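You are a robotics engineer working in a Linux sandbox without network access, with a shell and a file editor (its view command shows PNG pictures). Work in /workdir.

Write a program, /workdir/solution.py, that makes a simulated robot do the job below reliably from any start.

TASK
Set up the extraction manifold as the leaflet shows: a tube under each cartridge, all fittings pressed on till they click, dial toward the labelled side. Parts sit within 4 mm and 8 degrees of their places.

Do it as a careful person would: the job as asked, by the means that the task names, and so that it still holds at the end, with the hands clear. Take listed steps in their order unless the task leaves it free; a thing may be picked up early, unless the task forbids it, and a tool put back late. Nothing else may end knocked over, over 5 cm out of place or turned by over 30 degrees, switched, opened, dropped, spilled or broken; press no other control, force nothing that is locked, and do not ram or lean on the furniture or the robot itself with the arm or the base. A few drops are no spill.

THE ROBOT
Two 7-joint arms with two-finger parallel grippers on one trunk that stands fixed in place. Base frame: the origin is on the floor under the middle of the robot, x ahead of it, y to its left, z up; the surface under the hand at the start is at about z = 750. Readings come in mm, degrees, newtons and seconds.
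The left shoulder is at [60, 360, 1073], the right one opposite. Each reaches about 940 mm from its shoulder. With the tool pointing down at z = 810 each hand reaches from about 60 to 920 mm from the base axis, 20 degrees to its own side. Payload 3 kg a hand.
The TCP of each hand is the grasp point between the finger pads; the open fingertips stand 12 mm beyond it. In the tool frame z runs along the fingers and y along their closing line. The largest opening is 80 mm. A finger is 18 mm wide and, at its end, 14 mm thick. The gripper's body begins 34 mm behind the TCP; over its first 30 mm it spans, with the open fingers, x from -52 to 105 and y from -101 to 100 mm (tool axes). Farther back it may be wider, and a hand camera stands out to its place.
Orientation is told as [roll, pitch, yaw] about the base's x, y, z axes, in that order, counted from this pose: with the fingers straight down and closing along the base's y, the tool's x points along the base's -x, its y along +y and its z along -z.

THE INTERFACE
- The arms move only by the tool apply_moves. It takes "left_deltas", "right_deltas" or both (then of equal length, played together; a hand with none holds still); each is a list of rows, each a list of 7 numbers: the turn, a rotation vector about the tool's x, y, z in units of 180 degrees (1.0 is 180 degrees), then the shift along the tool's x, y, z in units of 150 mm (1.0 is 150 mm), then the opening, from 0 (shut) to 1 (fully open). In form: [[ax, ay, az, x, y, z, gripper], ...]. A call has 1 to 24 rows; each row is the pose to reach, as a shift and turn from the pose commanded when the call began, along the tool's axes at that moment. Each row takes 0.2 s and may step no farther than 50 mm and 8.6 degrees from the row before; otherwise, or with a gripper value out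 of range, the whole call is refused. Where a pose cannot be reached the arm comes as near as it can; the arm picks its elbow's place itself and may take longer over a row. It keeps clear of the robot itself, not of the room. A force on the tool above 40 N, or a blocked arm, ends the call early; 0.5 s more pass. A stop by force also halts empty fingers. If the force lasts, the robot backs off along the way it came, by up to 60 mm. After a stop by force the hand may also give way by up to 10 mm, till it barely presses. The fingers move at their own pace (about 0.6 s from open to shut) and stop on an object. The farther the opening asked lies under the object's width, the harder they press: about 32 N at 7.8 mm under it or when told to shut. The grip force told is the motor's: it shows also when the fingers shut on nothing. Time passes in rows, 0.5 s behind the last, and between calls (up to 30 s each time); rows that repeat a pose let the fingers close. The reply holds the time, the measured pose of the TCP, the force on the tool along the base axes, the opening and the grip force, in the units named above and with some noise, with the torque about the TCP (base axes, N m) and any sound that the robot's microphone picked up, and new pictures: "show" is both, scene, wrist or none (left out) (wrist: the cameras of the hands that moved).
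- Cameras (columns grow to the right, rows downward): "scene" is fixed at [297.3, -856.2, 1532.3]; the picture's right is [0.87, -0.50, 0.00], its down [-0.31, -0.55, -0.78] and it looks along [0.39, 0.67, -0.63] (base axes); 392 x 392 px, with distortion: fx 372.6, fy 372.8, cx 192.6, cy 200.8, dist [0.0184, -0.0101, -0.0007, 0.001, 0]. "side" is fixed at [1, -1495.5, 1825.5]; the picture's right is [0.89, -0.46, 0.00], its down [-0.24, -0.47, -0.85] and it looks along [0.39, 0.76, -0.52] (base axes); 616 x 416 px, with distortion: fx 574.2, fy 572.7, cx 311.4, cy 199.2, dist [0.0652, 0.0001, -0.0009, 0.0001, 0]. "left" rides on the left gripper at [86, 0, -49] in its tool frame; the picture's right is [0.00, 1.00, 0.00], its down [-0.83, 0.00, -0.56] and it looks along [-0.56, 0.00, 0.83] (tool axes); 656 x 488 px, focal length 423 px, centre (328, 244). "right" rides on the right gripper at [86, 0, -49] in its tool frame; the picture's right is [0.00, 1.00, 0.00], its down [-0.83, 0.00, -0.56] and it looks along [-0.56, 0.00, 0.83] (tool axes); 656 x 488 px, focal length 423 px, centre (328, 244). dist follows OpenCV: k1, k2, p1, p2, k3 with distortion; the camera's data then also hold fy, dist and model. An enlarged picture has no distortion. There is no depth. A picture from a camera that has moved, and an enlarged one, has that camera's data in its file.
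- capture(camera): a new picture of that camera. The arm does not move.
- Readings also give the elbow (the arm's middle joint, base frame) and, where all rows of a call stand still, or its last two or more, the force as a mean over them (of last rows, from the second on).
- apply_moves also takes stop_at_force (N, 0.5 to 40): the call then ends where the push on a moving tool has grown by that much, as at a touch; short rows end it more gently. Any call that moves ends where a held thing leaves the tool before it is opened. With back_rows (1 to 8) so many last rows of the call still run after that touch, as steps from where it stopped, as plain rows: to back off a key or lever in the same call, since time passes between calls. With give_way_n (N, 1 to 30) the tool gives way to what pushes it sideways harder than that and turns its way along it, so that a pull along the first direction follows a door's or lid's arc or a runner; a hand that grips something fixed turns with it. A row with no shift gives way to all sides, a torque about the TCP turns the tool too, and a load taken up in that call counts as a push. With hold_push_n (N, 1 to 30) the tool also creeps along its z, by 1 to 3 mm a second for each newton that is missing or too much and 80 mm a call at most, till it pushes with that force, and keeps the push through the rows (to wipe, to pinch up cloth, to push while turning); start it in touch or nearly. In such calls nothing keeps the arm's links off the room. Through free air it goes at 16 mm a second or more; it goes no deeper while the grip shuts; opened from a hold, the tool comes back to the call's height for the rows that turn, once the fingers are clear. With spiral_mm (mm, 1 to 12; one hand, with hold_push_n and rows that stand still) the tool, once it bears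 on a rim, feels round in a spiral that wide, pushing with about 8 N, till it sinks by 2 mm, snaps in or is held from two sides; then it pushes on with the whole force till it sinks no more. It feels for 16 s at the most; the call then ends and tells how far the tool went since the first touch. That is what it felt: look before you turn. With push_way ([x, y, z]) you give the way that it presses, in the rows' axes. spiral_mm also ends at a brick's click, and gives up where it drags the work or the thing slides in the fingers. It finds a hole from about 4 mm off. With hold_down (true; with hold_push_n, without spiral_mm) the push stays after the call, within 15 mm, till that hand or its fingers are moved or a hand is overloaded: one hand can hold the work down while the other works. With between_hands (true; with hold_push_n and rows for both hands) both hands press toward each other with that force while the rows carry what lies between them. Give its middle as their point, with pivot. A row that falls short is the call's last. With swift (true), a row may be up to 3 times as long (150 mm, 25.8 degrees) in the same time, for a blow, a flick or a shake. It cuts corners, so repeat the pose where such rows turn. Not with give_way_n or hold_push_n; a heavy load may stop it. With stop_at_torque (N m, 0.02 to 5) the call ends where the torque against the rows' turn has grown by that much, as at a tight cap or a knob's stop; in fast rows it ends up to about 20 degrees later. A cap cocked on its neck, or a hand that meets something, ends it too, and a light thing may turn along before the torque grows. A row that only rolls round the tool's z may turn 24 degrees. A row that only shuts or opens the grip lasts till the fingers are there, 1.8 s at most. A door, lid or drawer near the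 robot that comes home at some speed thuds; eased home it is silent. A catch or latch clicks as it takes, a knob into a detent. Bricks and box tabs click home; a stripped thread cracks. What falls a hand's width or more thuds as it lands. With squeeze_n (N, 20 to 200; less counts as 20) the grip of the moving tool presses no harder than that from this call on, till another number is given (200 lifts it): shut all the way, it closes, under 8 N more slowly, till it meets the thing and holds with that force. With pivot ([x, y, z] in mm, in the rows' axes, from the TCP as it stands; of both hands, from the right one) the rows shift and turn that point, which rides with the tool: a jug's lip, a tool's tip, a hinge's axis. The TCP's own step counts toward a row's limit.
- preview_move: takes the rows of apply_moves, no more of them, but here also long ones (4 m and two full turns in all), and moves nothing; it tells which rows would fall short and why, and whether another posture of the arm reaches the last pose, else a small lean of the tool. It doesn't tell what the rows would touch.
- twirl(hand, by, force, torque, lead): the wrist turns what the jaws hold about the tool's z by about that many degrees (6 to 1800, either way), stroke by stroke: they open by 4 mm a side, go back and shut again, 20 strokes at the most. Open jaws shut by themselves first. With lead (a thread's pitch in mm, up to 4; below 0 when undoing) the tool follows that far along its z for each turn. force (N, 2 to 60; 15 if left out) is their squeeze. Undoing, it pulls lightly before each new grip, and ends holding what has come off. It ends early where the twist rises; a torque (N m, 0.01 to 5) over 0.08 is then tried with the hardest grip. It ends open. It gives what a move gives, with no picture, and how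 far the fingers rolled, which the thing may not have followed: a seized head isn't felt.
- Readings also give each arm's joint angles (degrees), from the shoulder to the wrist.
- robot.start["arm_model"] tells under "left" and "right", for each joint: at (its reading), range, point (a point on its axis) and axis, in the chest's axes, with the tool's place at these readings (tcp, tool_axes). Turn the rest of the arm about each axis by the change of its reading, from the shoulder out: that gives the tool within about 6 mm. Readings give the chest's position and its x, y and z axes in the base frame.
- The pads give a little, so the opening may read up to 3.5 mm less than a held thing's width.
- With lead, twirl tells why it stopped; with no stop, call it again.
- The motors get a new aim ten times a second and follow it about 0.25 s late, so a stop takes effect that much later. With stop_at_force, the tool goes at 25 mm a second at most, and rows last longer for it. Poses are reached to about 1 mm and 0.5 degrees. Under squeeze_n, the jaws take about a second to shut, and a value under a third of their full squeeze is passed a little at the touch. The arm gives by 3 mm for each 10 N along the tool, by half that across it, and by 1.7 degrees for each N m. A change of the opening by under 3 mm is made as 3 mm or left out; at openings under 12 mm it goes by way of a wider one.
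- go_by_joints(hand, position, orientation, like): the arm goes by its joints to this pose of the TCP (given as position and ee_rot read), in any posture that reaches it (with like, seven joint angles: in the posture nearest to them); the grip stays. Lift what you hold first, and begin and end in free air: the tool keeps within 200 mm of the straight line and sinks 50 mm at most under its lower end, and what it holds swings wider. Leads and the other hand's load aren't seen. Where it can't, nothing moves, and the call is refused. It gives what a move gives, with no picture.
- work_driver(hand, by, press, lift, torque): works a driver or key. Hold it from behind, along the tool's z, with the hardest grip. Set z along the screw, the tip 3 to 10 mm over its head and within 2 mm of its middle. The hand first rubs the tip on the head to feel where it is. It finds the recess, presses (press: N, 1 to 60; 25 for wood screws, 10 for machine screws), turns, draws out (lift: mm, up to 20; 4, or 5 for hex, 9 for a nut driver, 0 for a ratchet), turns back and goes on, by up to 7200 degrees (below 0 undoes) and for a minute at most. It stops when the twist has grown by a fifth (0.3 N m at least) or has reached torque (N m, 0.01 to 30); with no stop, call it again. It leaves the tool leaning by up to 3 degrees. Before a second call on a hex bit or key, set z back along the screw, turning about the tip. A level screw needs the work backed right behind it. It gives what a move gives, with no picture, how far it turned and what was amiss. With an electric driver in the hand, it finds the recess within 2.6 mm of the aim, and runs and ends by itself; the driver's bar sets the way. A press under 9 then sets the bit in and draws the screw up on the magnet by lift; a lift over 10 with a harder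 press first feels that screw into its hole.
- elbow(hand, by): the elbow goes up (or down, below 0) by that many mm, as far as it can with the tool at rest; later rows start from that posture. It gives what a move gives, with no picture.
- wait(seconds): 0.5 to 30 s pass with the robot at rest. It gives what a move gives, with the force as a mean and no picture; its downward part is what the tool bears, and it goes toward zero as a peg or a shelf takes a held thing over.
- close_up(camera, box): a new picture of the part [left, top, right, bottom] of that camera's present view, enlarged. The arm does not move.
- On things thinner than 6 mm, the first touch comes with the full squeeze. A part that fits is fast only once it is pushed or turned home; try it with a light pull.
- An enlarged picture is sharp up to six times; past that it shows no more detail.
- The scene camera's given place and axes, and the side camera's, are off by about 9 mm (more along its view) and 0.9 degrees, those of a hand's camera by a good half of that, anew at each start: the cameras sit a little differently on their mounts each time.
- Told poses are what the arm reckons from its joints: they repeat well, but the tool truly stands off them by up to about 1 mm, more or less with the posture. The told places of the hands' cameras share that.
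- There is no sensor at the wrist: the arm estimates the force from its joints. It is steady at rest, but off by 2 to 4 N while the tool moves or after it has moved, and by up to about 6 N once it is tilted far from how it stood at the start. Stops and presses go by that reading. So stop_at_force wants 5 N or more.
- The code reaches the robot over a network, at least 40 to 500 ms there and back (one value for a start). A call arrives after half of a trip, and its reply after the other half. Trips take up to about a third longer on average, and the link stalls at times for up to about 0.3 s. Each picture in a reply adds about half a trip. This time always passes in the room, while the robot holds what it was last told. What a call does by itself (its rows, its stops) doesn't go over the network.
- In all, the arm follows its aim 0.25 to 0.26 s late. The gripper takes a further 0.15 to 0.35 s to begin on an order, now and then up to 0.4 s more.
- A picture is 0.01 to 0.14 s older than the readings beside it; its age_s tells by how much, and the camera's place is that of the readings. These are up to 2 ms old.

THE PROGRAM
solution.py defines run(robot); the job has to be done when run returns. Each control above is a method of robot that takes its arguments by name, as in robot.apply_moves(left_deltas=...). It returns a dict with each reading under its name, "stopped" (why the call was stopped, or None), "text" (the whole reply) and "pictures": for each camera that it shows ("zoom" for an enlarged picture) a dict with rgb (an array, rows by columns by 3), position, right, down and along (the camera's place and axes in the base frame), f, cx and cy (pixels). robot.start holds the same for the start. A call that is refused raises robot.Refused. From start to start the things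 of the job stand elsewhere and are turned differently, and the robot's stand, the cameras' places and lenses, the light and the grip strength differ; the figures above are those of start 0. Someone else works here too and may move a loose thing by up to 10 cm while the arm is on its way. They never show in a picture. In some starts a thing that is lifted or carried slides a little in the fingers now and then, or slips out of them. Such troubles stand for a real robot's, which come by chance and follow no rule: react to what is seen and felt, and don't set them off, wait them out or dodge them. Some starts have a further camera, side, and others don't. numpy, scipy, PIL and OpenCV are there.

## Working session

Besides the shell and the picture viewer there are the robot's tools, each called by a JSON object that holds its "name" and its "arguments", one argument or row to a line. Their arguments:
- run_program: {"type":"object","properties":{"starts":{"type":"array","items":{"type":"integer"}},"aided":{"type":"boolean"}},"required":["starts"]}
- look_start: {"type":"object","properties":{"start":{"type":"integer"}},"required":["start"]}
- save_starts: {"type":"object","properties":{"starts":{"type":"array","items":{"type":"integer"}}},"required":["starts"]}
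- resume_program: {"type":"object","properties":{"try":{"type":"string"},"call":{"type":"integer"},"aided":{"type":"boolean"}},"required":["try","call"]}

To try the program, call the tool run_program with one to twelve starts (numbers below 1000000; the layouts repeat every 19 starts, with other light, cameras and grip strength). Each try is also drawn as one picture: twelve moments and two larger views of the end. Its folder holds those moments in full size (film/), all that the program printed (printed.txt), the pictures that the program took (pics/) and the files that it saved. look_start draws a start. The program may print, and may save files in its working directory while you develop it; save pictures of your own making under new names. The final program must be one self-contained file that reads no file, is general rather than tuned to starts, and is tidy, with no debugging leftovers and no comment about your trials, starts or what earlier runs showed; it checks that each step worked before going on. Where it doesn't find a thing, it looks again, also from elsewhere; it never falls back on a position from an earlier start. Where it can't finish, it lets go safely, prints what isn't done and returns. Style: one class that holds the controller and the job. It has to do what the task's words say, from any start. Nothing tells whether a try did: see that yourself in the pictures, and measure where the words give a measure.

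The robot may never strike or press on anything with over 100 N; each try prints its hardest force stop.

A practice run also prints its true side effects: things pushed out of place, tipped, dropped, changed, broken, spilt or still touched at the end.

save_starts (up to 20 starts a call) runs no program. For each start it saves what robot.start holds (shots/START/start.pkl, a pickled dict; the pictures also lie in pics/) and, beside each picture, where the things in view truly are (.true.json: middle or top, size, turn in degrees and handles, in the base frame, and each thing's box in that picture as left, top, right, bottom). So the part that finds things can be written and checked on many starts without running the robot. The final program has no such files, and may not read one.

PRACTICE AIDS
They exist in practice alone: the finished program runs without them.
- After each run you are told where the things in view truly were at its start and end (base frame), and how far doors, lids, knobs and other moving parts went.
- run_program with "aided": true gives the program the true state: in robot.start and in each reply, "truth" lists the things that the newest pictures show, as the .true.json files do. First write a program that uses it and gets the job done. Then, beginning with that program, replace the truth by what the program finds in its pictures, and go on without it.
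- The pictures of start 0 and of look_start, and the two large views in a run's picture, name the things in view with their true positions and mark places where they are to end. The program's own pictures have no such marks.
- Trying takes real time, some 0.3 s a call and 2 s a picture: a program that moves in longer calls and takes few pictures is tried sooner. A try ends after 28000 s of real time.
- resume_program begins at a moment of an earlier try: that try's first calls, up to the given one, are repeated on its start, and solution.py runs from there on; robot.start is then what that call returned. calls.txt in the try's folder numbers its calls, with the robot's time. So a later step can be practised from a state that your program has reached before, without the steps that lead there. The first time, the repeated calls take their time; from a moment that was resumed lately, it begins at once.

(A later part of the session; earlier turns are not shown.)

```bash
cd /workdir; cat src/b_vision.py src/c_arm.py
```

```text
# ---------------------------------------------------------------- pictures

def project(view, points):
    local = (points - view.pose[:3, 3]) @ view.pose[:3, :3]
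    return local[..., :2] / np.maximum(local[..., 2:], 1) * view.focal + view.centre


def at_height(view, pixels, z):
    """Where the rays through the pixels meet the level z."""
    flat = (np.asarray(pixels, float) - view.centre) / view.focal
    rays = np.concatenate([flat, np.ones_like(flat[..., :1])], -1) @ view.pose[:3, :3].T
    return view.pose[:3, 3] + rays * (z - view.pose[2, 3]) / rays[..., 2:]


def inside(view, pixels, margin=3):
    return ((pixels > margin) & (pixels < np.array(view.rgb.shape[1::-1]) - 1 - margin)).all(-1)


def sample(image, pixels):
    return cv2.remap(image, pixels.astype(np.float32), None, cv2.INTER_LINEAR, borderMode=cv2.BORDER_REPLICATE)


def balanced(rgb, white):
    """The picture without the camera's cast and exposure."""
    image = cv2.GaussianBlur(rgb.astype(np.float32), (0, 0), 0.7) / np.float32(white)
    return image / np.percentile(image[::4, ::4], 70)


def tints(colours):
    """Blueness, greenness and brightness."""
    red, green, blue = np.moveaxis(colours, -1, 0)
    total = red + green + blue + 0.15
    return np.stack([(blue - red) / total, (green - (red + blue) / 2) / total, 0.15 * np.log(total / 3.15)], -1)


def speckle_matches(views, search, step):
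    """Pixels of the same bench speckles in each pair of views."""
    half, size = int(14 / step), int(700 / step)
    corner = np.mean([at_height(view, view.centre, BENCH) for view in views], 0) - [350, 350, 0]
    grid = corner + step * np.dstack([*np.indices((size, size)), np.zeros((size, size))])
    maps = []
    for view in views:
        pixels = project(view, grid)
        fingers = (pixels[..., 1] > 360) & (np.abs(pixels[..., 0] - view.centre[0]) > 140)
        grey = np.log(sample(view.rgb, pixels).astype(np.float32).mean(2) + 5)
        detail = cv2.GaussianBlur(grey, (0, 0), 0.9 / step) - cv2.GaussianBlur(grey, (0, 0), 3.5 / step)
        seen = cv2.erode((inside(view, pixels) & ~fingers).astype(np.uint8), np.ones((2 * half + 7,) * 2))
        maps.append((np.clip(detail, -0.08, 0.08), seen))
    matches, wide = [], half + search
    for (first, (one, seen)), (second, (other, also_seen)) in itertools.combinations(zip(views, maps), 2):
        pairs = []
        for i, j in itertools.product(range(wide, size - wide - 1, 2 * half), repeat=2):
            patch = one[i - half:i + half + 1, j - half:j + half + 1]
            if not (seen[i, j] and also_seen[i, j]) or np.mean(np.abs(patch) > 0.079) > 0.08:
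                continue
            score = cv2.matchTemplate(other[i - wide:i + wide + 1, j - wide:j + wide + 1], patch, cv2.TM_CCOEFF_NORMED)
            k, m = np.unravel_index(score.argmax(), score.shape)
            if score[k, m] > 0.55 and 0 < min(k, m) and max(k, m) < 2 * search:
                shift = [k + summit(*score[k - 1:k + 2, m]) - search, m + summit(*score[k, m - 1:m + 2]) - search, 0]
                pairs.append([project(first, grid[i, j]), project(second, grid[i, j] + step * np.array(shift))])
        if len(pairs) > 4:
            matches.append((first, second, np.array(pairs)))
    return matches


def summit(before, peak, after):
    return np.clip((after - before) / (2 * (2 * peak - before - after) + 1e-9), -0.5, 0.5)


def pad_edges(views, mount):
    """Points on the straight edges of the open pads (tool frame), and the pixels and pixel normals that they show at."""
    marks = np.array([[(6.75, y, 11.3), (0.61, 0, 0.79)] for y in np.arange(43, 48.5)]
                     + [[(9, 49, z), (0.55, 0.84, 0)] for z in range(-3, 9, 2)])
    points, outward = np.vstack([marks, marks * [1, -1, 1]]).transpose(1, 0, 2)
    steady = SimpleNamespace(pose=CAMERA @ mount, focal=views[0].focal, centre=views[0].centre,
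                             image=np.mean([view.image for view in views], 0))
    change, seen = np.tile(-TINTS[NAMES.index('dark')], (len(points), 1)), points
    for reach in (3, 1):
        shifts, clear, _ = edge_shifts(steady, seen, outward, change, reach)
        seen = seen + shifts[:, None] * outward
    pixels = project(steady, seen)
    kept = (clear > 0.15) & inside(views[0], pixels, 5)
    return points[kept], pixels[kept], unit(project(steady, seen + outward) - pixels)[kept]


def camera_mount(views):
    """How the camera truly sits on its hand: all views must agree on the bench's speckles and on the pads."""
    def misses(error):
        for view in views:
            view.pose = view.told @ twist(error)
        apart = [at_height(first, pairs[:, 0], BENCH) - at_height(second, pairs[:, 1], BENCH)
                 for first, second, pairs in matches]
        on_hand = SimpleNamespace(pose=CAMERA @ twist(error), focal=views[0].focal, centre=views[0].centre)
        beside = np.repeat(((project(on_hand, points) - pixels) * normals).sum(1), 40)
        return np.concatenate([each[:, :2].ravel() for each in apart] + [beside, error / [10, 10, 10, 1, 1, 1]])

    error, (points, pixels, normals) = np.zeros(6), (np.zeros((0, size)) for size in (3, 2, 2))
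    for search, step in ((26, 1.0), (5, 0.7)):
        matches = speckle_matches(views, search, step)
        error = least_squares(misses, error, loss='soft_l1', f_scale=0.5).x
        points, pixels, normals = pad_edges(views, twist(error))
        error = least_squares(misses, error, loss='soft_l1', f_scale=0.7).x
        misses(error)
    return twist(error)


@functools.lru_cache(maxsize=None)
def edge_points(kind):
    """Rows of point, direction, rod radius and solid along all the edges that a shape can show."""
    rows = []
    for index, (colour, is_rod, pose, half) in enumerate(SHAPES[kind]):
        if NAMES[colour] == 'glass':
            continue
        step, marks = max(1.0, half.max() / 12), []
        for axis in (2,) if is_rod else range(3):
            along = np.eye(3)[axis]
            count = int(2 * (half[axis] - 0.7) / step)
            spots = (np.arange(count) - (count - 1) / 2) * step
            if is_rod:
                marks += [(spot * along, along, side * half[0]) for spot in spots for side in (-1, 1)]
            else:
                corners = [half * np.roll([0, a, b], axis) for a, b in itertools.product((-1, 1), repeat=2)]
                marks += [(corner + spot * along, along, 0) for spot in spots for corner in corners]
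        if is_rod:
            for angle in np.linspace(0, 2 * np.pi, int(np.clip(4 * half[0], 12, 40)), endpoint=False):
                marks += [(half * [np.cos(angle), np.sin(angle), side], [-np.sin(angle), np.cos(angle), 0], 0)
                          for side in (-1, 1)]
        rows += [[*carry(pose, point), *pose[:3, :3] @ way, radius, index] for point, way, radius in marks]
    if kind == 'stopcock':  # where the white barrel comes out of the body
        round_barrel = np.linspace(0, 2 * np.pi, 28, endpoint=False)
        y, z = 4.15 * np.cos(round_barrel), 17 + 4.15 * np.sin(round_barrel)
        for side in (-1, 1):
            seam = np.c_[side * np.sqrt(5.8 ** 2 - y ** 2), y, z]
            rows += np.c_[seam, unit(np.gradient(seam, axis=0)), np.zeros((len(seam), 2))].tolist()
    return np.array(rows)


def outline(kind, pose, view, others):
    """The edges that the thing shows in the view: points, their normals, and the change of tint across them."""
    eye, rows = view.pose[:3, 3], edge_points(kind)
    points, way, radius, own = carry(pose, rows[:, :3]), rows[:, 3:6] @ pose[:3, :3].T, rows[:, 6:7], rows[:, 7]
    toward = eye - points - way * ((eye - points) * way).sum(1, keepdims=True)
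    lean = np.clip(radius / (norm(toward, axis=1, keepdims=True) + 1e-9), -1, 1)
    points = points + radius * (lean * unit(toward) + np.sqrt(1 - lean ** 2) * np.cross(way, unit(toward)))
    shown = inside(view, project(view, points), 6) & (np.abs((unit(points - eye) * way).sum(1)) < 0.98)
    points, way, own = points[shown], way[shown], own[shown]
    normals = unit(np.cross(way, points - eye))
    solids = stack(moved(pose, SHAPES[kind]) + others)
    (before, near), (after, far) = (cast(solids, eye, points + side * 0.35 * normals) for side in (-1, 1))
    colours = np.append(solids.colour, NAMES.index('bench'))
    behind = np.where(before == own, far, near) - norm(points - eye, axis=1)
    kept = ((before == own) != (after == own)) & (behind > -2) & ((colours[before] != colours[after]) | (behind > 4))
    return points[kept], normals[kept], (TINTS[colours[after]] - TINTS[colours[before]])[kept]


def edge_shifts(view, points, normals, change, reach):
    """How far along its normal each edge truly lies, how clear it is there, and its pixel's size."""
    pixel = norm(points - view.pose[:3, 3], axis=1) / view.focal
    step = np.maximum(reach / 8, 0.6 * pixel)
    shifts = np.arange(-12, 13) * step[:, None]
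    profile = sample(view.image, project(view, points[:, None] + shifts[..., None] * normals[:, None]))
    mean = profile.mean(1, keepdims=True)
    evenly = 10 * tints(mean + (profile - mean) / 10)  # linear in the colours, so that blur doesn't shift an edge
    slope = 3.76 * ndimage.gaussian_filter1d(evenly, 1.5, axis=1, order=1, mode='nearest')
    size = (change ** 2).sum(1, keepdims=True)
    clear = np.where(size > 0, np.einsum('nkc,nc->nk', slope, change) / (size + 1e-9), np.abs(slope[..., 2]) / 0.04)
    away = shifts / np.maximum(reach, 1.5 * pixel)[:, None]
    rank = np.where(np.abs(away) <= 1, clear * (1 - 0.4 * away ** 2), -9)
    row, best = np.arange(len(points)), rank.argmax(1)
    before, peak, after = (clear[row, best + k] for k in (-1, 0, 1))
    return shifts[row, best] + step * summit(before, peak, after), np.clip(peak, 0, 1) * (peak >= np.maximum(before, after)), pixel


def in_the_way(kind, pose, view, others):
    """Those other solids that may hide the thing or lie behind it."""
    if not others:
        return []
    eye, solids, points = view.pose[:3, 3], stack(others), carry(pose, edge_points(kind)[::5, :3])
    rays = unit(points - eye)
    spread = norm(np.cross(rays[:, None], solids.middle - eye), axis=2).min(0)
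    return list(itertools.compress(others, spread < norm(solids.half, axis=1) + 10))


def fit(kind, pose, views, others, slack, reaches=(4, 2, 1.2, 1.2), axes=None):
    """Moves the shape onto its edges in the views; gives its pose and the share of edges that it met.

    `slack` is how far it may shift along and turn about `axes` (if left out: level ones at its mark, x along
    a lying thing). A stopcock is also free to spin about its own axis.
    """
    if axes is None:
        axes = frame(*(pose @ SHAPES[kind][0][2])[:3, 3], heading(pose[:3, 2]))
    slack = np.r_[slack, 30 * (kind == 'stopcock')]
    hiding = [in_the_way(kind, pose, view, view.hand + others) for view in views]
    first, step, stiff = inv(axes) @ pose, np.zeros(7), np.diag(1 / np.maximum(slack, 1e-4) ** 2)
    for reach in reaches:
        found = []
        for view, solids in zip(views, hiding):
            points, normals, change = outline(kind, pose, view, solids)
            if len(points):
                found.append((points, normals, change.any(1), *edge_shifts(view, points, normals, change, reach)))
        if sum(len(each[0]) for each in found) < 15:
            return pose, 0.0
        points, normals, coloured, shifts, clear, pixel = map(np.concatenate, zip(*found))
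        spin = np.cross(points - pose[:3, 3], normals) @ pose[:3, 2]
        points, normals = carry(inv(axes), points) - step[:3], normals @ axes[:3, :3]
        lever, worth = np.c_[normals, np.radians(np.c_[np.cross(points, normals), spin])], np.where(coloured, 1, 0.3)
        weight = worth * np.minimum(clear / 0.4, 1) ** 2 / (0.12 + 0.5 * pixel) ** 2 * min(1, 5 * len(found) / worth.sum())
        scale, change = np.maximum(reach / 3, 0.7 * pixel), np.zeros(7)
        for wider in (3, 1.5, 1, 1):
            robust = weight / (1 + ((shifts - lever @ change) / (wider * scale)) ** 2) ** 2
            change = np.linalg.solve(lever.T * robust @ lever + stiff, lever.T * robust @ shifts - stiff @ step)
        step += change
        pose = axes @ twist(step) @ first @ frame(yaw=step[6])
    met = np.minimum(clear / 0.3, 1) * np.exp(-((shifts - lever @ change) / np.maximum(reach / 2.5 + 0.3, 1.3 * pixel)) ** 2)
    return pose, float(met @ worth / (worth.sum() + 8))


def handle_proof(pose, view, others):
    """How many more of the faint edges of a stopcock's handle are there than are wanting."""
    points, normals, change = outline('stopcock', pose, view, in_the_way('stopcock', pose, view, view.hand + others))
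    outer = norm(carry(inv(pose), points)[:, :2], axis=1) > 6.3
    if not outer.any():
        return 0
    shifts, clear, _ = edge_shifts(view, points[outer], normals[outer], change[outer], 1)
    return (np.minimum(clear / 0.3, 1) * np.exp(-(shifts / 0.8) ** 2) - 0.45).sum()


def best_fit(kind, poses, views, others, *how):
    """The best of the fits from several poses; in doubt, the one that is turned like the first."""
    def merit(each):
        proof = np.mean([handle_proof(each[0], view, others) for view in views]) if kind == 'stopcock' else 0
        return each[1] + proof / 100 - gap(each[0], poses[0])[1] / 9000

    return max((fit(kind, pose, views, others, *how) for pose in poses), key=merit)


def spots(view, colour):
    """The middles of the patches of a colour, and of their halves, with their areas in pixels."""
    tint, wanted = tints(view.image), np.float32(TINTS[NAMES.index(colour)])
    if colour == 'dark':
        mask = tint[..., 2] < 0.6 * wanted[2]
    else:
        along, across = np.moveaxis(tint[..., :2] @ np.array([wanted[:2], [-wanted[1], wanted[0]]]).T, -1, 0)
        mask = (along > 0.42 * wanted[:2] @ wanted[:2]) & (np.abs(across) < 0.45 * along)
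    mask = cv2.morphologyEx(mask.astype(np.uint8), cv2.MORPH_OPEN, np.ones((2, 2)))
    labels, _ = ndimage.label(cv2.morphologyEx(mask, cv2.MORPH_CLOSE, np.ones((3, 3))))
    for pixels in ndimage.value_indices(labels, ignore_value=0).values():
        pixels = np.array(pixels[::-1], float).T
        if len(pixels) >= 25:
            offsets = pixels - pixels.mean(0)
            side = offsets @ np.linalg.eigh(offsets.T @ offsets)[1][:, 1] > 0
            yield from ((part.mean(0), len(part)) for part in (pixels, pixels[side], pixels[~side]))


def mark_areas(kind, poses, view):
    """How many pixels the thing's mark would fill at each of the poses."""
    _, is_rod, place, half = SHAPES[kind][0]
    sight = (inv(poses @ place) @ view.pose[:, 3])[:, :3]
    facing = np.abs(unit(sight))
    if is_rod:
        area = np.pi * half[0] ** 2 * facing[:, 2] + 4 * half[0] * half[2] * norm(facing[:, :2], axis=1)
    else:
        area = 4 * facing @ (half.prod() / half)
    return area * (view.focal / norm(sight, axis=1)) ** 2


@functools.lru_cache(maxsize=None)
def core_points(kind):
    """Points inside a shape's solids, and the tints that they should show."""
    shape = [solid for solid in SHAPES[kind] if NAMES[solid[0]] != 'glass']
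    points = [carry(pose, np.outer((-0.75, -0.25, 0.25, 0.75), half * ((0, 0, 1) if is_rod else 1)))
              for _, is_rod, pose, half in shape]
    return np.vstack(points), np.repeat(TINTS[[solid[0] for solid in shape]], 4, 0)


def likeness(kind, poses, view):
    """A quick measure, up to 1, of how well the colours in the view suit the thing at each of the poses."""
    points, wanted = core_points(kind)
    pixels = project(view, points @ poses[:, :3, :3].transpose(0, 2, 1) + poses[:, None, :3, 3])
    apart = norm(tints(sample(view.image, pixels)) - wanted, axis=2)
    worth = np.where(wanted.any(1), 1, 0.3)
    return (np.maximum(0, 1 - apart / 0.22) * inside(view, pixels)) @ worth / worth.sum()


def spun(kind, pose, step=60):
    """The pose and, for a stopcock, those with its handle elsewhere."""
    return [pose @ frame(yaw=spin) for spin in range(0, 360, step if kind == 'stopcock' else 360)]


def twins(kind, pose, step=60):
    """The pose and those that look much like it: with the handle elsewhere, or end for end."""
    mark = frame(*(pose @ SHAPES[kind][0][2])[:3, 3])
    ends = [pose, mark @ frame(yaw=180) @ inv(mark) @ pose] if kind == 'lid' or not upright(pose) else [pose]
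    return [each for end in ends for each in spun(kind, end, step)]

# ---------------------------------------------------------------- arms

def chain(arm, joints):
    """The joints' places and axes and the tool's pose, for many postures at once."""
    pose, places, axes = np.tile(arm.chest, (len(joints), 1, 1)), [], []
    for point, axis, angle in zip(arm.point, arm.axis, np.radians(joints - arm.at).T):
        places.append(pose[:, :3, :3] @ point + pose[:, :3, 3])
        axes.append(pose[:, :3, :3] @ axis)
        turn = np.tile(np.eye(4), (len(joints), 1, 1))
        turn[:, :3, :3] = Rotation.from_rotvec(np.outer(angle, axis)).as_matrix()
        turn[:, :3, 3] = point - turn[:, :3, :3] @ point
        pose = pose @ turn
    return np.stack(places, 1), np.stack(axes, 1), pose @ arm.tool


EASY_POSTURE = np.array([0, 10, 0, 110, 0, 65, -45])
STRAIN = np.array([0.1, 0.1, 1.5, 0.1, 0.4, 0.4, 0.1]) / 90 ** 2


def strain(arm, joints):
    """How awkward postures are: far from the easy one, or near a joint's end."""
    squeezed = np.maximum(0, 1 - np.minimum(joints - arm.low, arm.high - joints) / 12)
    return (joints - EASY_POSTURE) ** 2 @ STRAIN + (squeezed ** 2).sum(-1)


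def nearest_postures(arm, tools, joints, easing=0):
    """Joint angles near the given ones for many tool poses, and whether they reach them."""
    for count in range(easing + 8):
        joints = np.clip(joints, arm.low, arm.high)
        places, axes, now = chain(arm, joints)
        turn = Rotation.from_matrix(tools[:, :3, :3] @ now[:, :3, :3].transpose(0, 2, 1)).as_rotvec()
        error = np.c_[(tools[:, :3, 3] - now[:, :3, 3]) / 300, turn]
        levers = np.concatenate([np.cross(axes, now[:, None, :3, 3] - places) / 300, axes], 2)
        ease = np.zeros_like(joints)
        if count < easing:
            ease = np.radians(np.stack([strain(arm, joints - k) - strain(arm, joints + k) for k in np.eye(7)], 1) * 500)
            ease = np.clip(ease, -0.1, 0.1)
        miss = (error - np.einsum('nji,nj->ni', levers, ease))[..., None]
        step = ease + (levers @ np.linalg.solve(levers.transpose(0, 2, 1) @ levers + 0.002 * np.eye(6), miss))[..., 0]
        last, joints = joints, joints + np.degrees(step / np.maximum(1, np.abs(step).max(1, keepdims=True) / 0.35))
    return last, norm(error, axis=1) < 0.005


def postures(arm, tools):
    """Easy joint angles for many tool poses, with the forearm twisted where need be, and whether they reach them."""
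    side = np.sign(arm.axis[0][2])
    bearing = heading((tools[:, :3, 3] - carry(arm.chest, arm.point[0])).T)
    roll = side * (bearing - heading(tools[:, :3, 1].T) + 90)
    joints, reached = np.zeros((len(tools), 7)), np.zeros(len(tools), bool)
    for twisted in (0, 110, -110):
        seeds = np.tile(EASY_POSTURE, (len(tools), 1)).astype(float)
        seeds[:, 0], seeds[:, 4], seeds[:, 6] = side * bearing, twisted, (roll - twisted + 225) % 360 - 225
        if not reached.all():
            joints[~reached], reached[~reached] = nearest_postures(arm, tools[~reached], seeds[~reached], 24)
    return joints, reached


def arm_balls(places):
    """Balls that cover the wrist and the forearm."""
    forearm = [[*(places[5] + (places[3] - places[5]) * share), 65] for share in (0, 0.2, 0.45, 0.7, 1)]
    return np.array(forearm + [[*places[6], 56]])


def glide(start, end, shift, turn):
    """Poses on the straight way from start to end, slower toward both ends."""
    distance, angle = gap(start, end)
    count = int(np.ceil(1.5 * max(distance / shift, angle / turn, 0.01)))
    shares = np.arange(1, count + 1) / count
    return [blend(start, end, share) for share in shares ** 2 * (3 - 2 * shares)]


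def blend(start, end, share):
    return start @ twist(untwist(inv(start) @ end) * share)


def looking(eye, target, yaw=None):
    """The tool pose at which its camera looks from the eye at the target."""
    sight = np.subtract(target, eye)
    yaw = heading(sight) if yaw is None else yaw
    ahead = sight @ frame(yaw=yaw)[:3, 0]
    return frame(*eye, yaw, np.degrees(np.arctan2(-sight[2], ahead)) - 55.73) @ DOWN @ frame(*-CAMERA[:3, 3])


def room_at(tool, places, body, solids, most):
    """The room round an arm: `body` covers its hand in the tool frame, `places` are its joints'."""
    for pose, balls in [(tool, group) for group in body] + [(frame(), arm_balls(places))]:
        most = room_around(pose, balls, solids, most) if most > 1 else most
    return most


# ---------------------------------------------------------------- grips

# The width in the jaws, the fingertips' height on a standing thing, the TCP's place along a lying one, its length.
GRIP = {'stopcock': (12, 26, 35, 37), 'plug': (12, 12, 26.5, 26), 'cartridge': (15.5, 44.5, 59, 76.5),
        'tube': (16, 78, 88, 100), 'gauge': (42, 33, 45, 66), 'carrier': (14, 78, 0, 0), 'lid': (16, 30, 0, 0),
        'tank': (5, 105, 0, 0)}
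ROUND = ('plug', 'cartridge', 'tube')
STICKS = ('tube', 'cartridge')
PLAY = 10  # how much wider than the thing the jaws open


def pad_depth(tilt):
    """How far the pads of a tilted hand reach under its TCP."""
    return 12 * np.cos(np.radians(tilt)) + 9 * abs(np.sin(np.radians(tilt)))


def grip(take, width, cost, skew=0, held=None):
    """A way to take a thing: the tool in its frame before and after the jaws have shut, and what speaks against it."""
    slant = np.radians(abs(skew))
    return SimpleNamespace(take=take, held=take if held is None else held, width=width, cost=cost + slant * 2,
                           opening=round(width / np.cos(slant) + 18 * np.tan(slant)) + PLAY)


def standing_grips(kind):
    width, tips, middle, _ = GRIP[kind]
    tilts = (0, -12) if kind == 'stopcock' else (0, -8, 8, -16, 16, -25)
    if kind == 'tank':  # by its front wall
        return [grip(frame(-45, z=tips + pad_depth(0), yaw=spin) @ DOWN, width, 0) for spin in (-90, 90)]
    if kind == 'gauge':  # by the rim of its case, or by dial and back
        return ([grip(frame(back, z=middle, roll=roll) @ frame(yaw=spin, pitch=tilt) @ DOWN, width, abs(tilt) / 25 + abs(roll) / 80 + back / 20)
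                 for spin in (0, 180) for tilt in tilts[:5] for roll in (0, -15, 15, -30, 30) for back in (0, 6)]
                + [grip(frame(z=middle + 5, yaw=spin, pitch=tilt) @ DOWN, 18, abs(tilt) / 25)
                   for spin in (-90, 90) for tilt in (*tilts, 25)])
    holds = [(tilt, 0) for tilt in tilts] + [(-25, 6)] * (kind == 'tube')
    return [grip(frame(z=tips + higher + pad_depth(tilt), yaw=spin, pitch=tilt) @ DOWN, width, abs(tilt) / 25 + higher / 12)
            for spin in range(0, 360, 15 if kind in RACK_SEATS else 180) for tilt, higher in holds]


def lying_grips(kind, pose, to_stand):
    """To stand a thing up, the hand leans halfway toward its top; to shift it, any grip will do."""
    width, _, along, length = GRIP[kind]

    def tool(place, yaw, tilt):
        x, y, z = carry(pose, (0, 0, place))
        return inv(pose) @ frame(x, y, max(z - 5.2, BENCH + 0.8) + pad_depth(tilt), heading(pose[:3, 2]) + yaw, tilt) @ DOWN

    if to_stand:
        return [grip(tool(along, 0, tilt), width, abs(tilt - 51) / 50) for tilt in (51, 52.5, 46, 40)]
    middle = along if kind == 'stopcock' else SHAPES[kind][0][2][2, 3]
    sides = [grip(tool(middle + shift, yaw + skew, tilt), width, abs(tilt) / 80 + abs(shift) / 20, skew, tool(middle + shift, yaw, tilt))
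             for shift in ((-4, -20, -34) if length > 70 else (0, 3)) for yaw in (0, 180)
             for tilt in (0, -20, 20, 40) for skew in (0, -20, 20, -40, 40)]
    if kind == 'stopcock':  # the pads must clear its handle
        handle = stack(moved(pose, SHAPES[kind][3:]))
        sides = [way for way in sides if room_around(pose @ way.take, hand_balls(19)[0], handle, 3) > 2.9]
    ends = [grip(tool(length / 2, yaw, tilt) @ frame(aside), length, 1.5 + abs(tilt) / 80 + abs(aside) / 10)
            for yaw in (-90, 90) for tilt in (0, -20, 20) for aside in (0, -5, 5) if length < 60 and tilt * aside == 0]
    return sides + ends


def strokes(kind, pose):
    """Straight pushes with a stick on a lying thing: where they begin, their way, and where they may take its middle."""
    length, body = GRIP[kind][3], carry(pose, skin(SHAPES[kind], 3))
    middle = carry(pose, (0, 0, length / 2))
    for yaw, aside in itertools.product(range(0, 360, 15), np.array([0, -0.1, 0.1, -0.25, 0.25, -0.4, 0.4]) * length):
        line = frame(*middle[:2], BENCH + 2.5, yaw) @ frame(y=aside)
        ahead, beside, _ = carry(inv(line), body).T
        if np.abs(beside).min() < 2:
            behind = ahead[np.abs(beside) < 11].min() - 12
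            way = line[:3, 0] * (ahead[np.abs(beside) < 2].min() - behind + 30)
            yield frame(*carry(line, (behind, 0, 0))), way, middle + line[:3, 0] * 38 / (1 + (5 * aside / length) ** 2)
```

```bash
cd /workdir; cat src/d_class.py
```

```text
# ---------------------------------------------------------------- the job

# Where the cameras look from and at, left hand and right hand together.
OVERVIEWS = ((((380, 150, 1170), (600, 150)), ((380, -420, 1170), (620, -420))),
             (((520, 400, 1110), (590, 130)), ((520, -190, 1110), (600, -450))),
             (((560, 110, 1130), (600, 110)), ((560, -310, 1130), (600, -310))),
             (((520, -60, 1110), (590, 160)), ((500, -600, 1110), (590, -330))),
             (((400, 90, 1000), (540, 90)), ((390, -280, 1000), (560, -280))))
PARKING = {'left': frame(330, 480, 1100) @ DOWN, 'right': frame(330, -520, 1100) @ DOWN}

MOST_MOVES, MOST_SETBACKS = 40, 4  # for one step
REACH = 738  # how far from its shoulder a hand can hold the gauge, clear of the cartridges

NEEDED = {'tube': 5, 'cartridge': 5, 'stopcock': 5, 'plug': 1, 'gauge': 1}
STANDING = {'rack': [frame(z=BENCH, yaw=yaw) for yaw in range(-30, 31, 3)],
            'tank': [frame(z=BENCH, yaw=yaw) for yaw in range(-45, 46, 3)],
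            'lid': [frame(z=BENCH + 4, yaw=yaw) for yaw in range(0, 360, 6)],
            'carrier': [frame(z=BENCH + 4, yaw=yaw) for yaw in range(-90, 90, 10)]}
LYING = {'stopcock': [frame(z=6, pitch=90) @ frame(yaw=spin) for spin in (102, -102)],
         'cartridge': [frame(z=7.25, pitch=87.55)], 'plug': [frame(z=6, pitch=90)], 'tube': [frame(z=8, pitch=90)],
         'gauge': [frame(z=9, pitch=90) @ frame(yaw=spin) for spin in (0, 180)]}

# How far a fit may shift a thing (x, y, z) and turn it (about x, y, z), and the shares of its edges that it must meet.
UPRIGHT = np.array([20, 20, 0.2, 0.05, 0.05, 10])
SEATED = np.array([1.2, 1.2, 0.4, 1, 1, 20])
LOOSE = np.array([10, 10, 1, 3, 3, 20])
IN_JAWS = np.array([0.4, 0.3, 1.5, 0.5, 2, 3])
SLID = np.array([5, 0.3, 5, 0.5, 15, 10])
NEAR_MOUTH = np.array([2, 2, 0.5, 0.05, 0.05, 0.3])
ASKEW = np.array([10, 10, 6, 8, 8, 15])
SEEN, CLEAR, SURE, FIRM = 0.3, 0.42, 0.48, 0.62

# The leaflet's steps: what goes on or into what, its seat there, and how far under the mouth that seat lies.
# A number stands for the thing that was placed in that step.
STEPS = [('carrier', 'tank', frame(z=8), 114),
         *(('tube', 'carrier', frame(y=y, z=4), 59) for y in PLACES[:5]),
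         ('lid', 'tank', frame(z=113), 9),
         *(('stopcock', 'lid', frame(y=y, z=20), 8) for y in PLACES[:5]),
         ('plug', 'lid', frame(y=PLACES[5], z=20), 8),
         *(('cartridge', step, frame(z=29), 8) for step in range(7, 12)),
         ('gauge', 'lid', frame(37, z=21), 10)]
FITTINGS = ('stopcock', 'plug', 'cartridge', 'gauge')
RACK_DEPTH = {'stopcock': 8, 'plug': 8, 'cartridge': 29.5, 'tube': 40, 'gauge': 10}


def kind_of(name):
    return name.rstrip(' 0123456789')


class ManifoldJob:
    """Drives the robot, keeps track of where things are, and builds up the manifold."""

    def __init__(self, robot):
        self.robot, self.state = robot, robot.start
        self.arms = {hand: self.read_arm(robot.start['arm_model'][hand]) for hand in HANDS}
        self.opening = dict.fromkeys(HANDS, 80.0)
        self.mount = dict.fromkeys(HANDS, frame())
        self.white = {}
        self.things = {}  # name: (what holds it, its pose there)
        self.placed = {}  # step: name
        self.working = 'right'
        self.surveys, self.drawn = 0, False
        self.spent = []  # tool poses that are better not tried again
        self.doubted = []  # poses at which a close look showed nothing
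        self.attempt = self.taken_at = self.in_trouble = self.clicked = None

    # ---- what is where

    def read_arm(self, model):
        chest, tool = frame(*self.state['chest position']), frame(*model['tcp'])
        chest[:3, :3], tool[:3, :3] = (Rotation.from_matrix(np.transpose(axes)).as_matrix()
                                       for axes in (self.state['chest axes'], model['tool_axes']))
        low, high = np.transpose(model['range']) + [[4], [-4]]
        low[3] = 45  # an elbow any straighter gains no reach
        return SimpleNamespace(chest=chest, tool=tool, point=np.array(model['point']), axis=unit(np.array(model['axis'])),
                               at=np.array(model['at']), low=low, high=high)

    def joints(self, hand):
        return np.array(self.state[hand + '_joint angles'], float)

    def pose(self, name):
        if name is None:
            return frame()
        if name in HANDS:
            return frame(*self.state[name + '_position'], *self.state[name + '_ee_rot'][::-1]) @ DOWN
        holder, pose = self.things[name]
        return self.pose(holder) @ pose

    def note(self, name, pose, holder=None):
        self.things[name] = holder, inv(self.pose(holder)) @ pose

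    def base(self, name):
        """The lowest thing of the stack that a thing is part of."""
        holder = self.things[name][0]
        return self.base(holder) if holder in self.things else name

    def shift(self, name, pose):
        """Notes that a thing has moved, and its whole stack with it."""
        base = self.base(name)
        self.note(base, pose @ inv(self.pose(name)) @ self.pose(base))

    def next_step(self):
        """The number of the first step that isn't done, and that step with its host's name."""
        number = min(set(range(len(STEPS))) - set(self.placed))
        kind, host, seat, depth = STEPS[number]
        return number, (kind, self.placed.get(host, host), seat, depth)

    def held_by(self, holder):
        return [name for name, (other, _) in self.things.items() if other == holder]

    def shapes(self, without=()):
        return [solid for name in self.things if name not in without
                for solid in moved(self.pose(name), SHAPES[kind_of(name)])]

    def obstacles(self, without=()):
        keep_out = moved(self.pose('rack') if 'rack' in self.things else frame(500, z=BENCH), KEEP_OUT)
        return stack(self.shapes([*without, *self.held_by(self.working)]) + keep_out)

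    # ---- moving

    def play(self, paths, **options):
        """Takes each hand through its tool poses; tells why it stopped, if it did."""
        starts = {hand: self.pose(hand) for hand in paths}
        length = max(map(len, paths.values()))
        for first in range(0, length, 24):
            rows = {}
            for hand, path in paths.items():
                part = [path[min(k, len(path) - 1)] for k in range(first, min(first + 24, length))]
                steps = [untwist(inv(starts[hand]) @ pose) for pose in part]
                rows[hand + '_deltas'] = [np.r_[step[3:] / 180, step[:3] / 150, self.opening[hand] / 80].tolist()
                                          for step in steps]
                starts[hand] = part[-1]
            self.state = self.robot.apply_moves(**rows, **options)
            if self.state['stopped']:
                break
        return self.state['stopped']

    def move(self, hand, goal, pace=30, **options):
        return self.play({hand: glide(self.pose(hand), goal, pace, 6)}, **options)

    def set_jaws(self, hand, opening):
        self.opening[hand] = opening
        self.play({hand: [self.pose(hand)]})
        return self.state[hand + '_opening']

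    def swing(self, hand, posture, halvings=3):
        """Goes to a posture by the joints, in shorter legs where that is refused; tells why it stopped, if it did."""
        goal = chain(self.arms[hand], posture[None])[2][0]
        yaw, pitch, roll = Rotation.from_matrix((goal @ DOWN)[:3, :3]).as_euler('ZYX', degrees=True)
        try:
            self.state = self.robot.go_by_joints(hand=hand, position=goal[:3, 3].tolist(),
                                                 orientation=[roll, pitch, yaw], like=posture.tolist())
        except self.robot.Refused as refusal:
            halfway = (self.joints(hand) + posture) / 2
            return self.swing(hand, halfway, halvings - 1) or self.swing(hand, posture, halvings - 1) if halvings else str(refusal)
        return self.state['stopped']

    def body(self, hand):
        """Balls that cover the hand and what it holds, in the tool frame."""
        loads = [cover(moved(self.things[name][1], SHAPES[kind_of(name)]), 12) for name in self.held_by(hand)]
        return loads + hand_balls(round(max(self.opening[hand], self.state[hand + '_opening'])))

    def overhead(self, hand, tool, posture, height):
        """The tool pose taken up to a height, drawn toward the shoulder as far as the reach asks, and its posture."""
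        arm = self.arms[hand]
        inward = unit(carry(arm.chest, arm.point[0])[:2] - tool[:2, 3])
        tools = np.array([frame(*inward * pull, max(0, height - tool[2, 3])) @ tool
                          for pull in (0, 15, 30, 50, 80, 120, -40, -80)])
        joints, reached = nearest_postures(arm, tools, [posture] * len(tools))
        return tools[reached.argmax()], joints[reached.argmax()]

    def way(self, hand, start, goal, posture):
        """Tool poses and postures that lead from over the start to over the goal, as low as is clear of all things."""
        body, solids = self.body(hand), self.obstacles()
        for height in np.arange(min(start[2, 3], goal[2, 3]), 1230, 25):
            up, first = self.overhead(hand, start, self.joints(hand), height)
            over, last = self.overhead(hand, goal, posture, height)
            length = gap(up, over)[0] + 2.5 * np.abs(last - first).max()
            places, _, tools = chain(self.arms[hand], np.linspace(first, last, int(length / 25) + 2))
            if all(room_at(tool, at, body, solids, 18) >= 18 for tool, at in zip(tools, places)):
                break
        return up, over, first, last

    def travel(self, hand, goal, lift=0):
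        """Goes straight up by `lift`, then over everything to the goal."""
        arm, now = self.arms[hand], self.pose(hand)
        (posture,), _ = postures(arm, goal[None])
        start = raised(now, lift)
        up, over, first, last = self.way(hand, start, goal, posture)
        rise = (glide(now, start, 30, 6) if lift else []) + glide(start, up, 60, 12) + [up]
        if abs(last[2] - first[2]) < 25 and abs(last[4] - first[4]) < 35:
            rows = int(max(gap(up, over)[0] / 55, np.abs(last - first).max() / 11)) + 1
            shares = np.arange(1, rows + 1) / rows
            across = list(chain(arm, first + np.outer(shares ** 2 * (3 - 2 * shares), last - first))[2][:-1])
            stop = self.play({hand: rise + across + [over, over] + glide(over, goal, 45, 12)}, swift=True)
        else:
            stop = (self.play({hand: rise}, swift=True) or self.swing(hand, last)
                    or self.move(hand, goal, 45))
        if not stop and np.any(np.greater(gap(self.pose(hand), goal), (8, 3))):
            stop = self.move(hand, raised(self.pose(hand), 50)) or self.swing(hand, last) or self.move(hand, goal)
        if stop:
            raise RuntimeError(f'the {hand} arm was stopped on its way: {stop}')

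    def park(self, hand):
        if gap(self.pose(hand), PARKING[hand])[0] > 20:
            self.travel(hand, PARKING[hand])

    # ---- seeing

    def look(self, hand, points=None):
        """A picture from the hand's camera; with points, enlarged to the part that holds them."""
        if points is None:
            picture = self.robot.capture(camera=hand)['pictures'][hand]
        else:
            whole = SimpleNamespace(pose=self.pose(hand) @ CAMERA @ self.mount[hand], focal=422.9, centre=SIZE / 2)
            pixels = np.clip(project(whole, points), 0, SIZE)
            half = SIZE / 2 * np.clip(((np.ptp(pixels, axis=0) + 44) / SIZE).max(), 1 / 6, 1)
            middle = np.clip((pixels.min(0) + pixels.max(0)) / 2, half, SIZE - half)
            picture = self.robot.close_up(camera=hand, box=np.r_[middle - half, middle + half].tolist())['pictures']['zoom']
        told = frame(*picture['position'])
        told[:3, :3] = Rotation.from_matrix(np.c_[picture['right'], picture['down'], picture['along']]).as_matrix()
        rgb = np.ascontiguousarray(picture['rgb'])
        white = self.white.setdefault(hand, np.median(rgb.reshape(-1, 3), 0) + 1)
        return SimpleNamespace(rgb=rgb, image=balanced(rgb, white), told=told, pose=told @ self.mount[hand],
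                               focal=picture['f'], centre=np.array([picture['cx'], picture['cy']]) - 0.5,
                               hand=moved(self.pose(hand), hand_shape(self.state[hand + '_opening'])))

    def overview(self):
        """Both hands go round the bench, by another way each time; gives each one's views."""
        views, aside = {hand: [] for hand in HANDS}, (0, (0, 50, 20), (-30, -50, 20))[self.surveys % 3]
        for stations in OVERVIEWS[:-1] if self.placed else OVERVIEWS:
            self.play({hand: glide(self.pose(hand), looking(np.add(eye, aside), (*target, BENCH)), 90, 20)
                       for hand, (eye, target) in zip(HANDS, stations)}, swift=True)
            for hand in HANDS:
                views[hand].append(self.look(hand))
        return views
```

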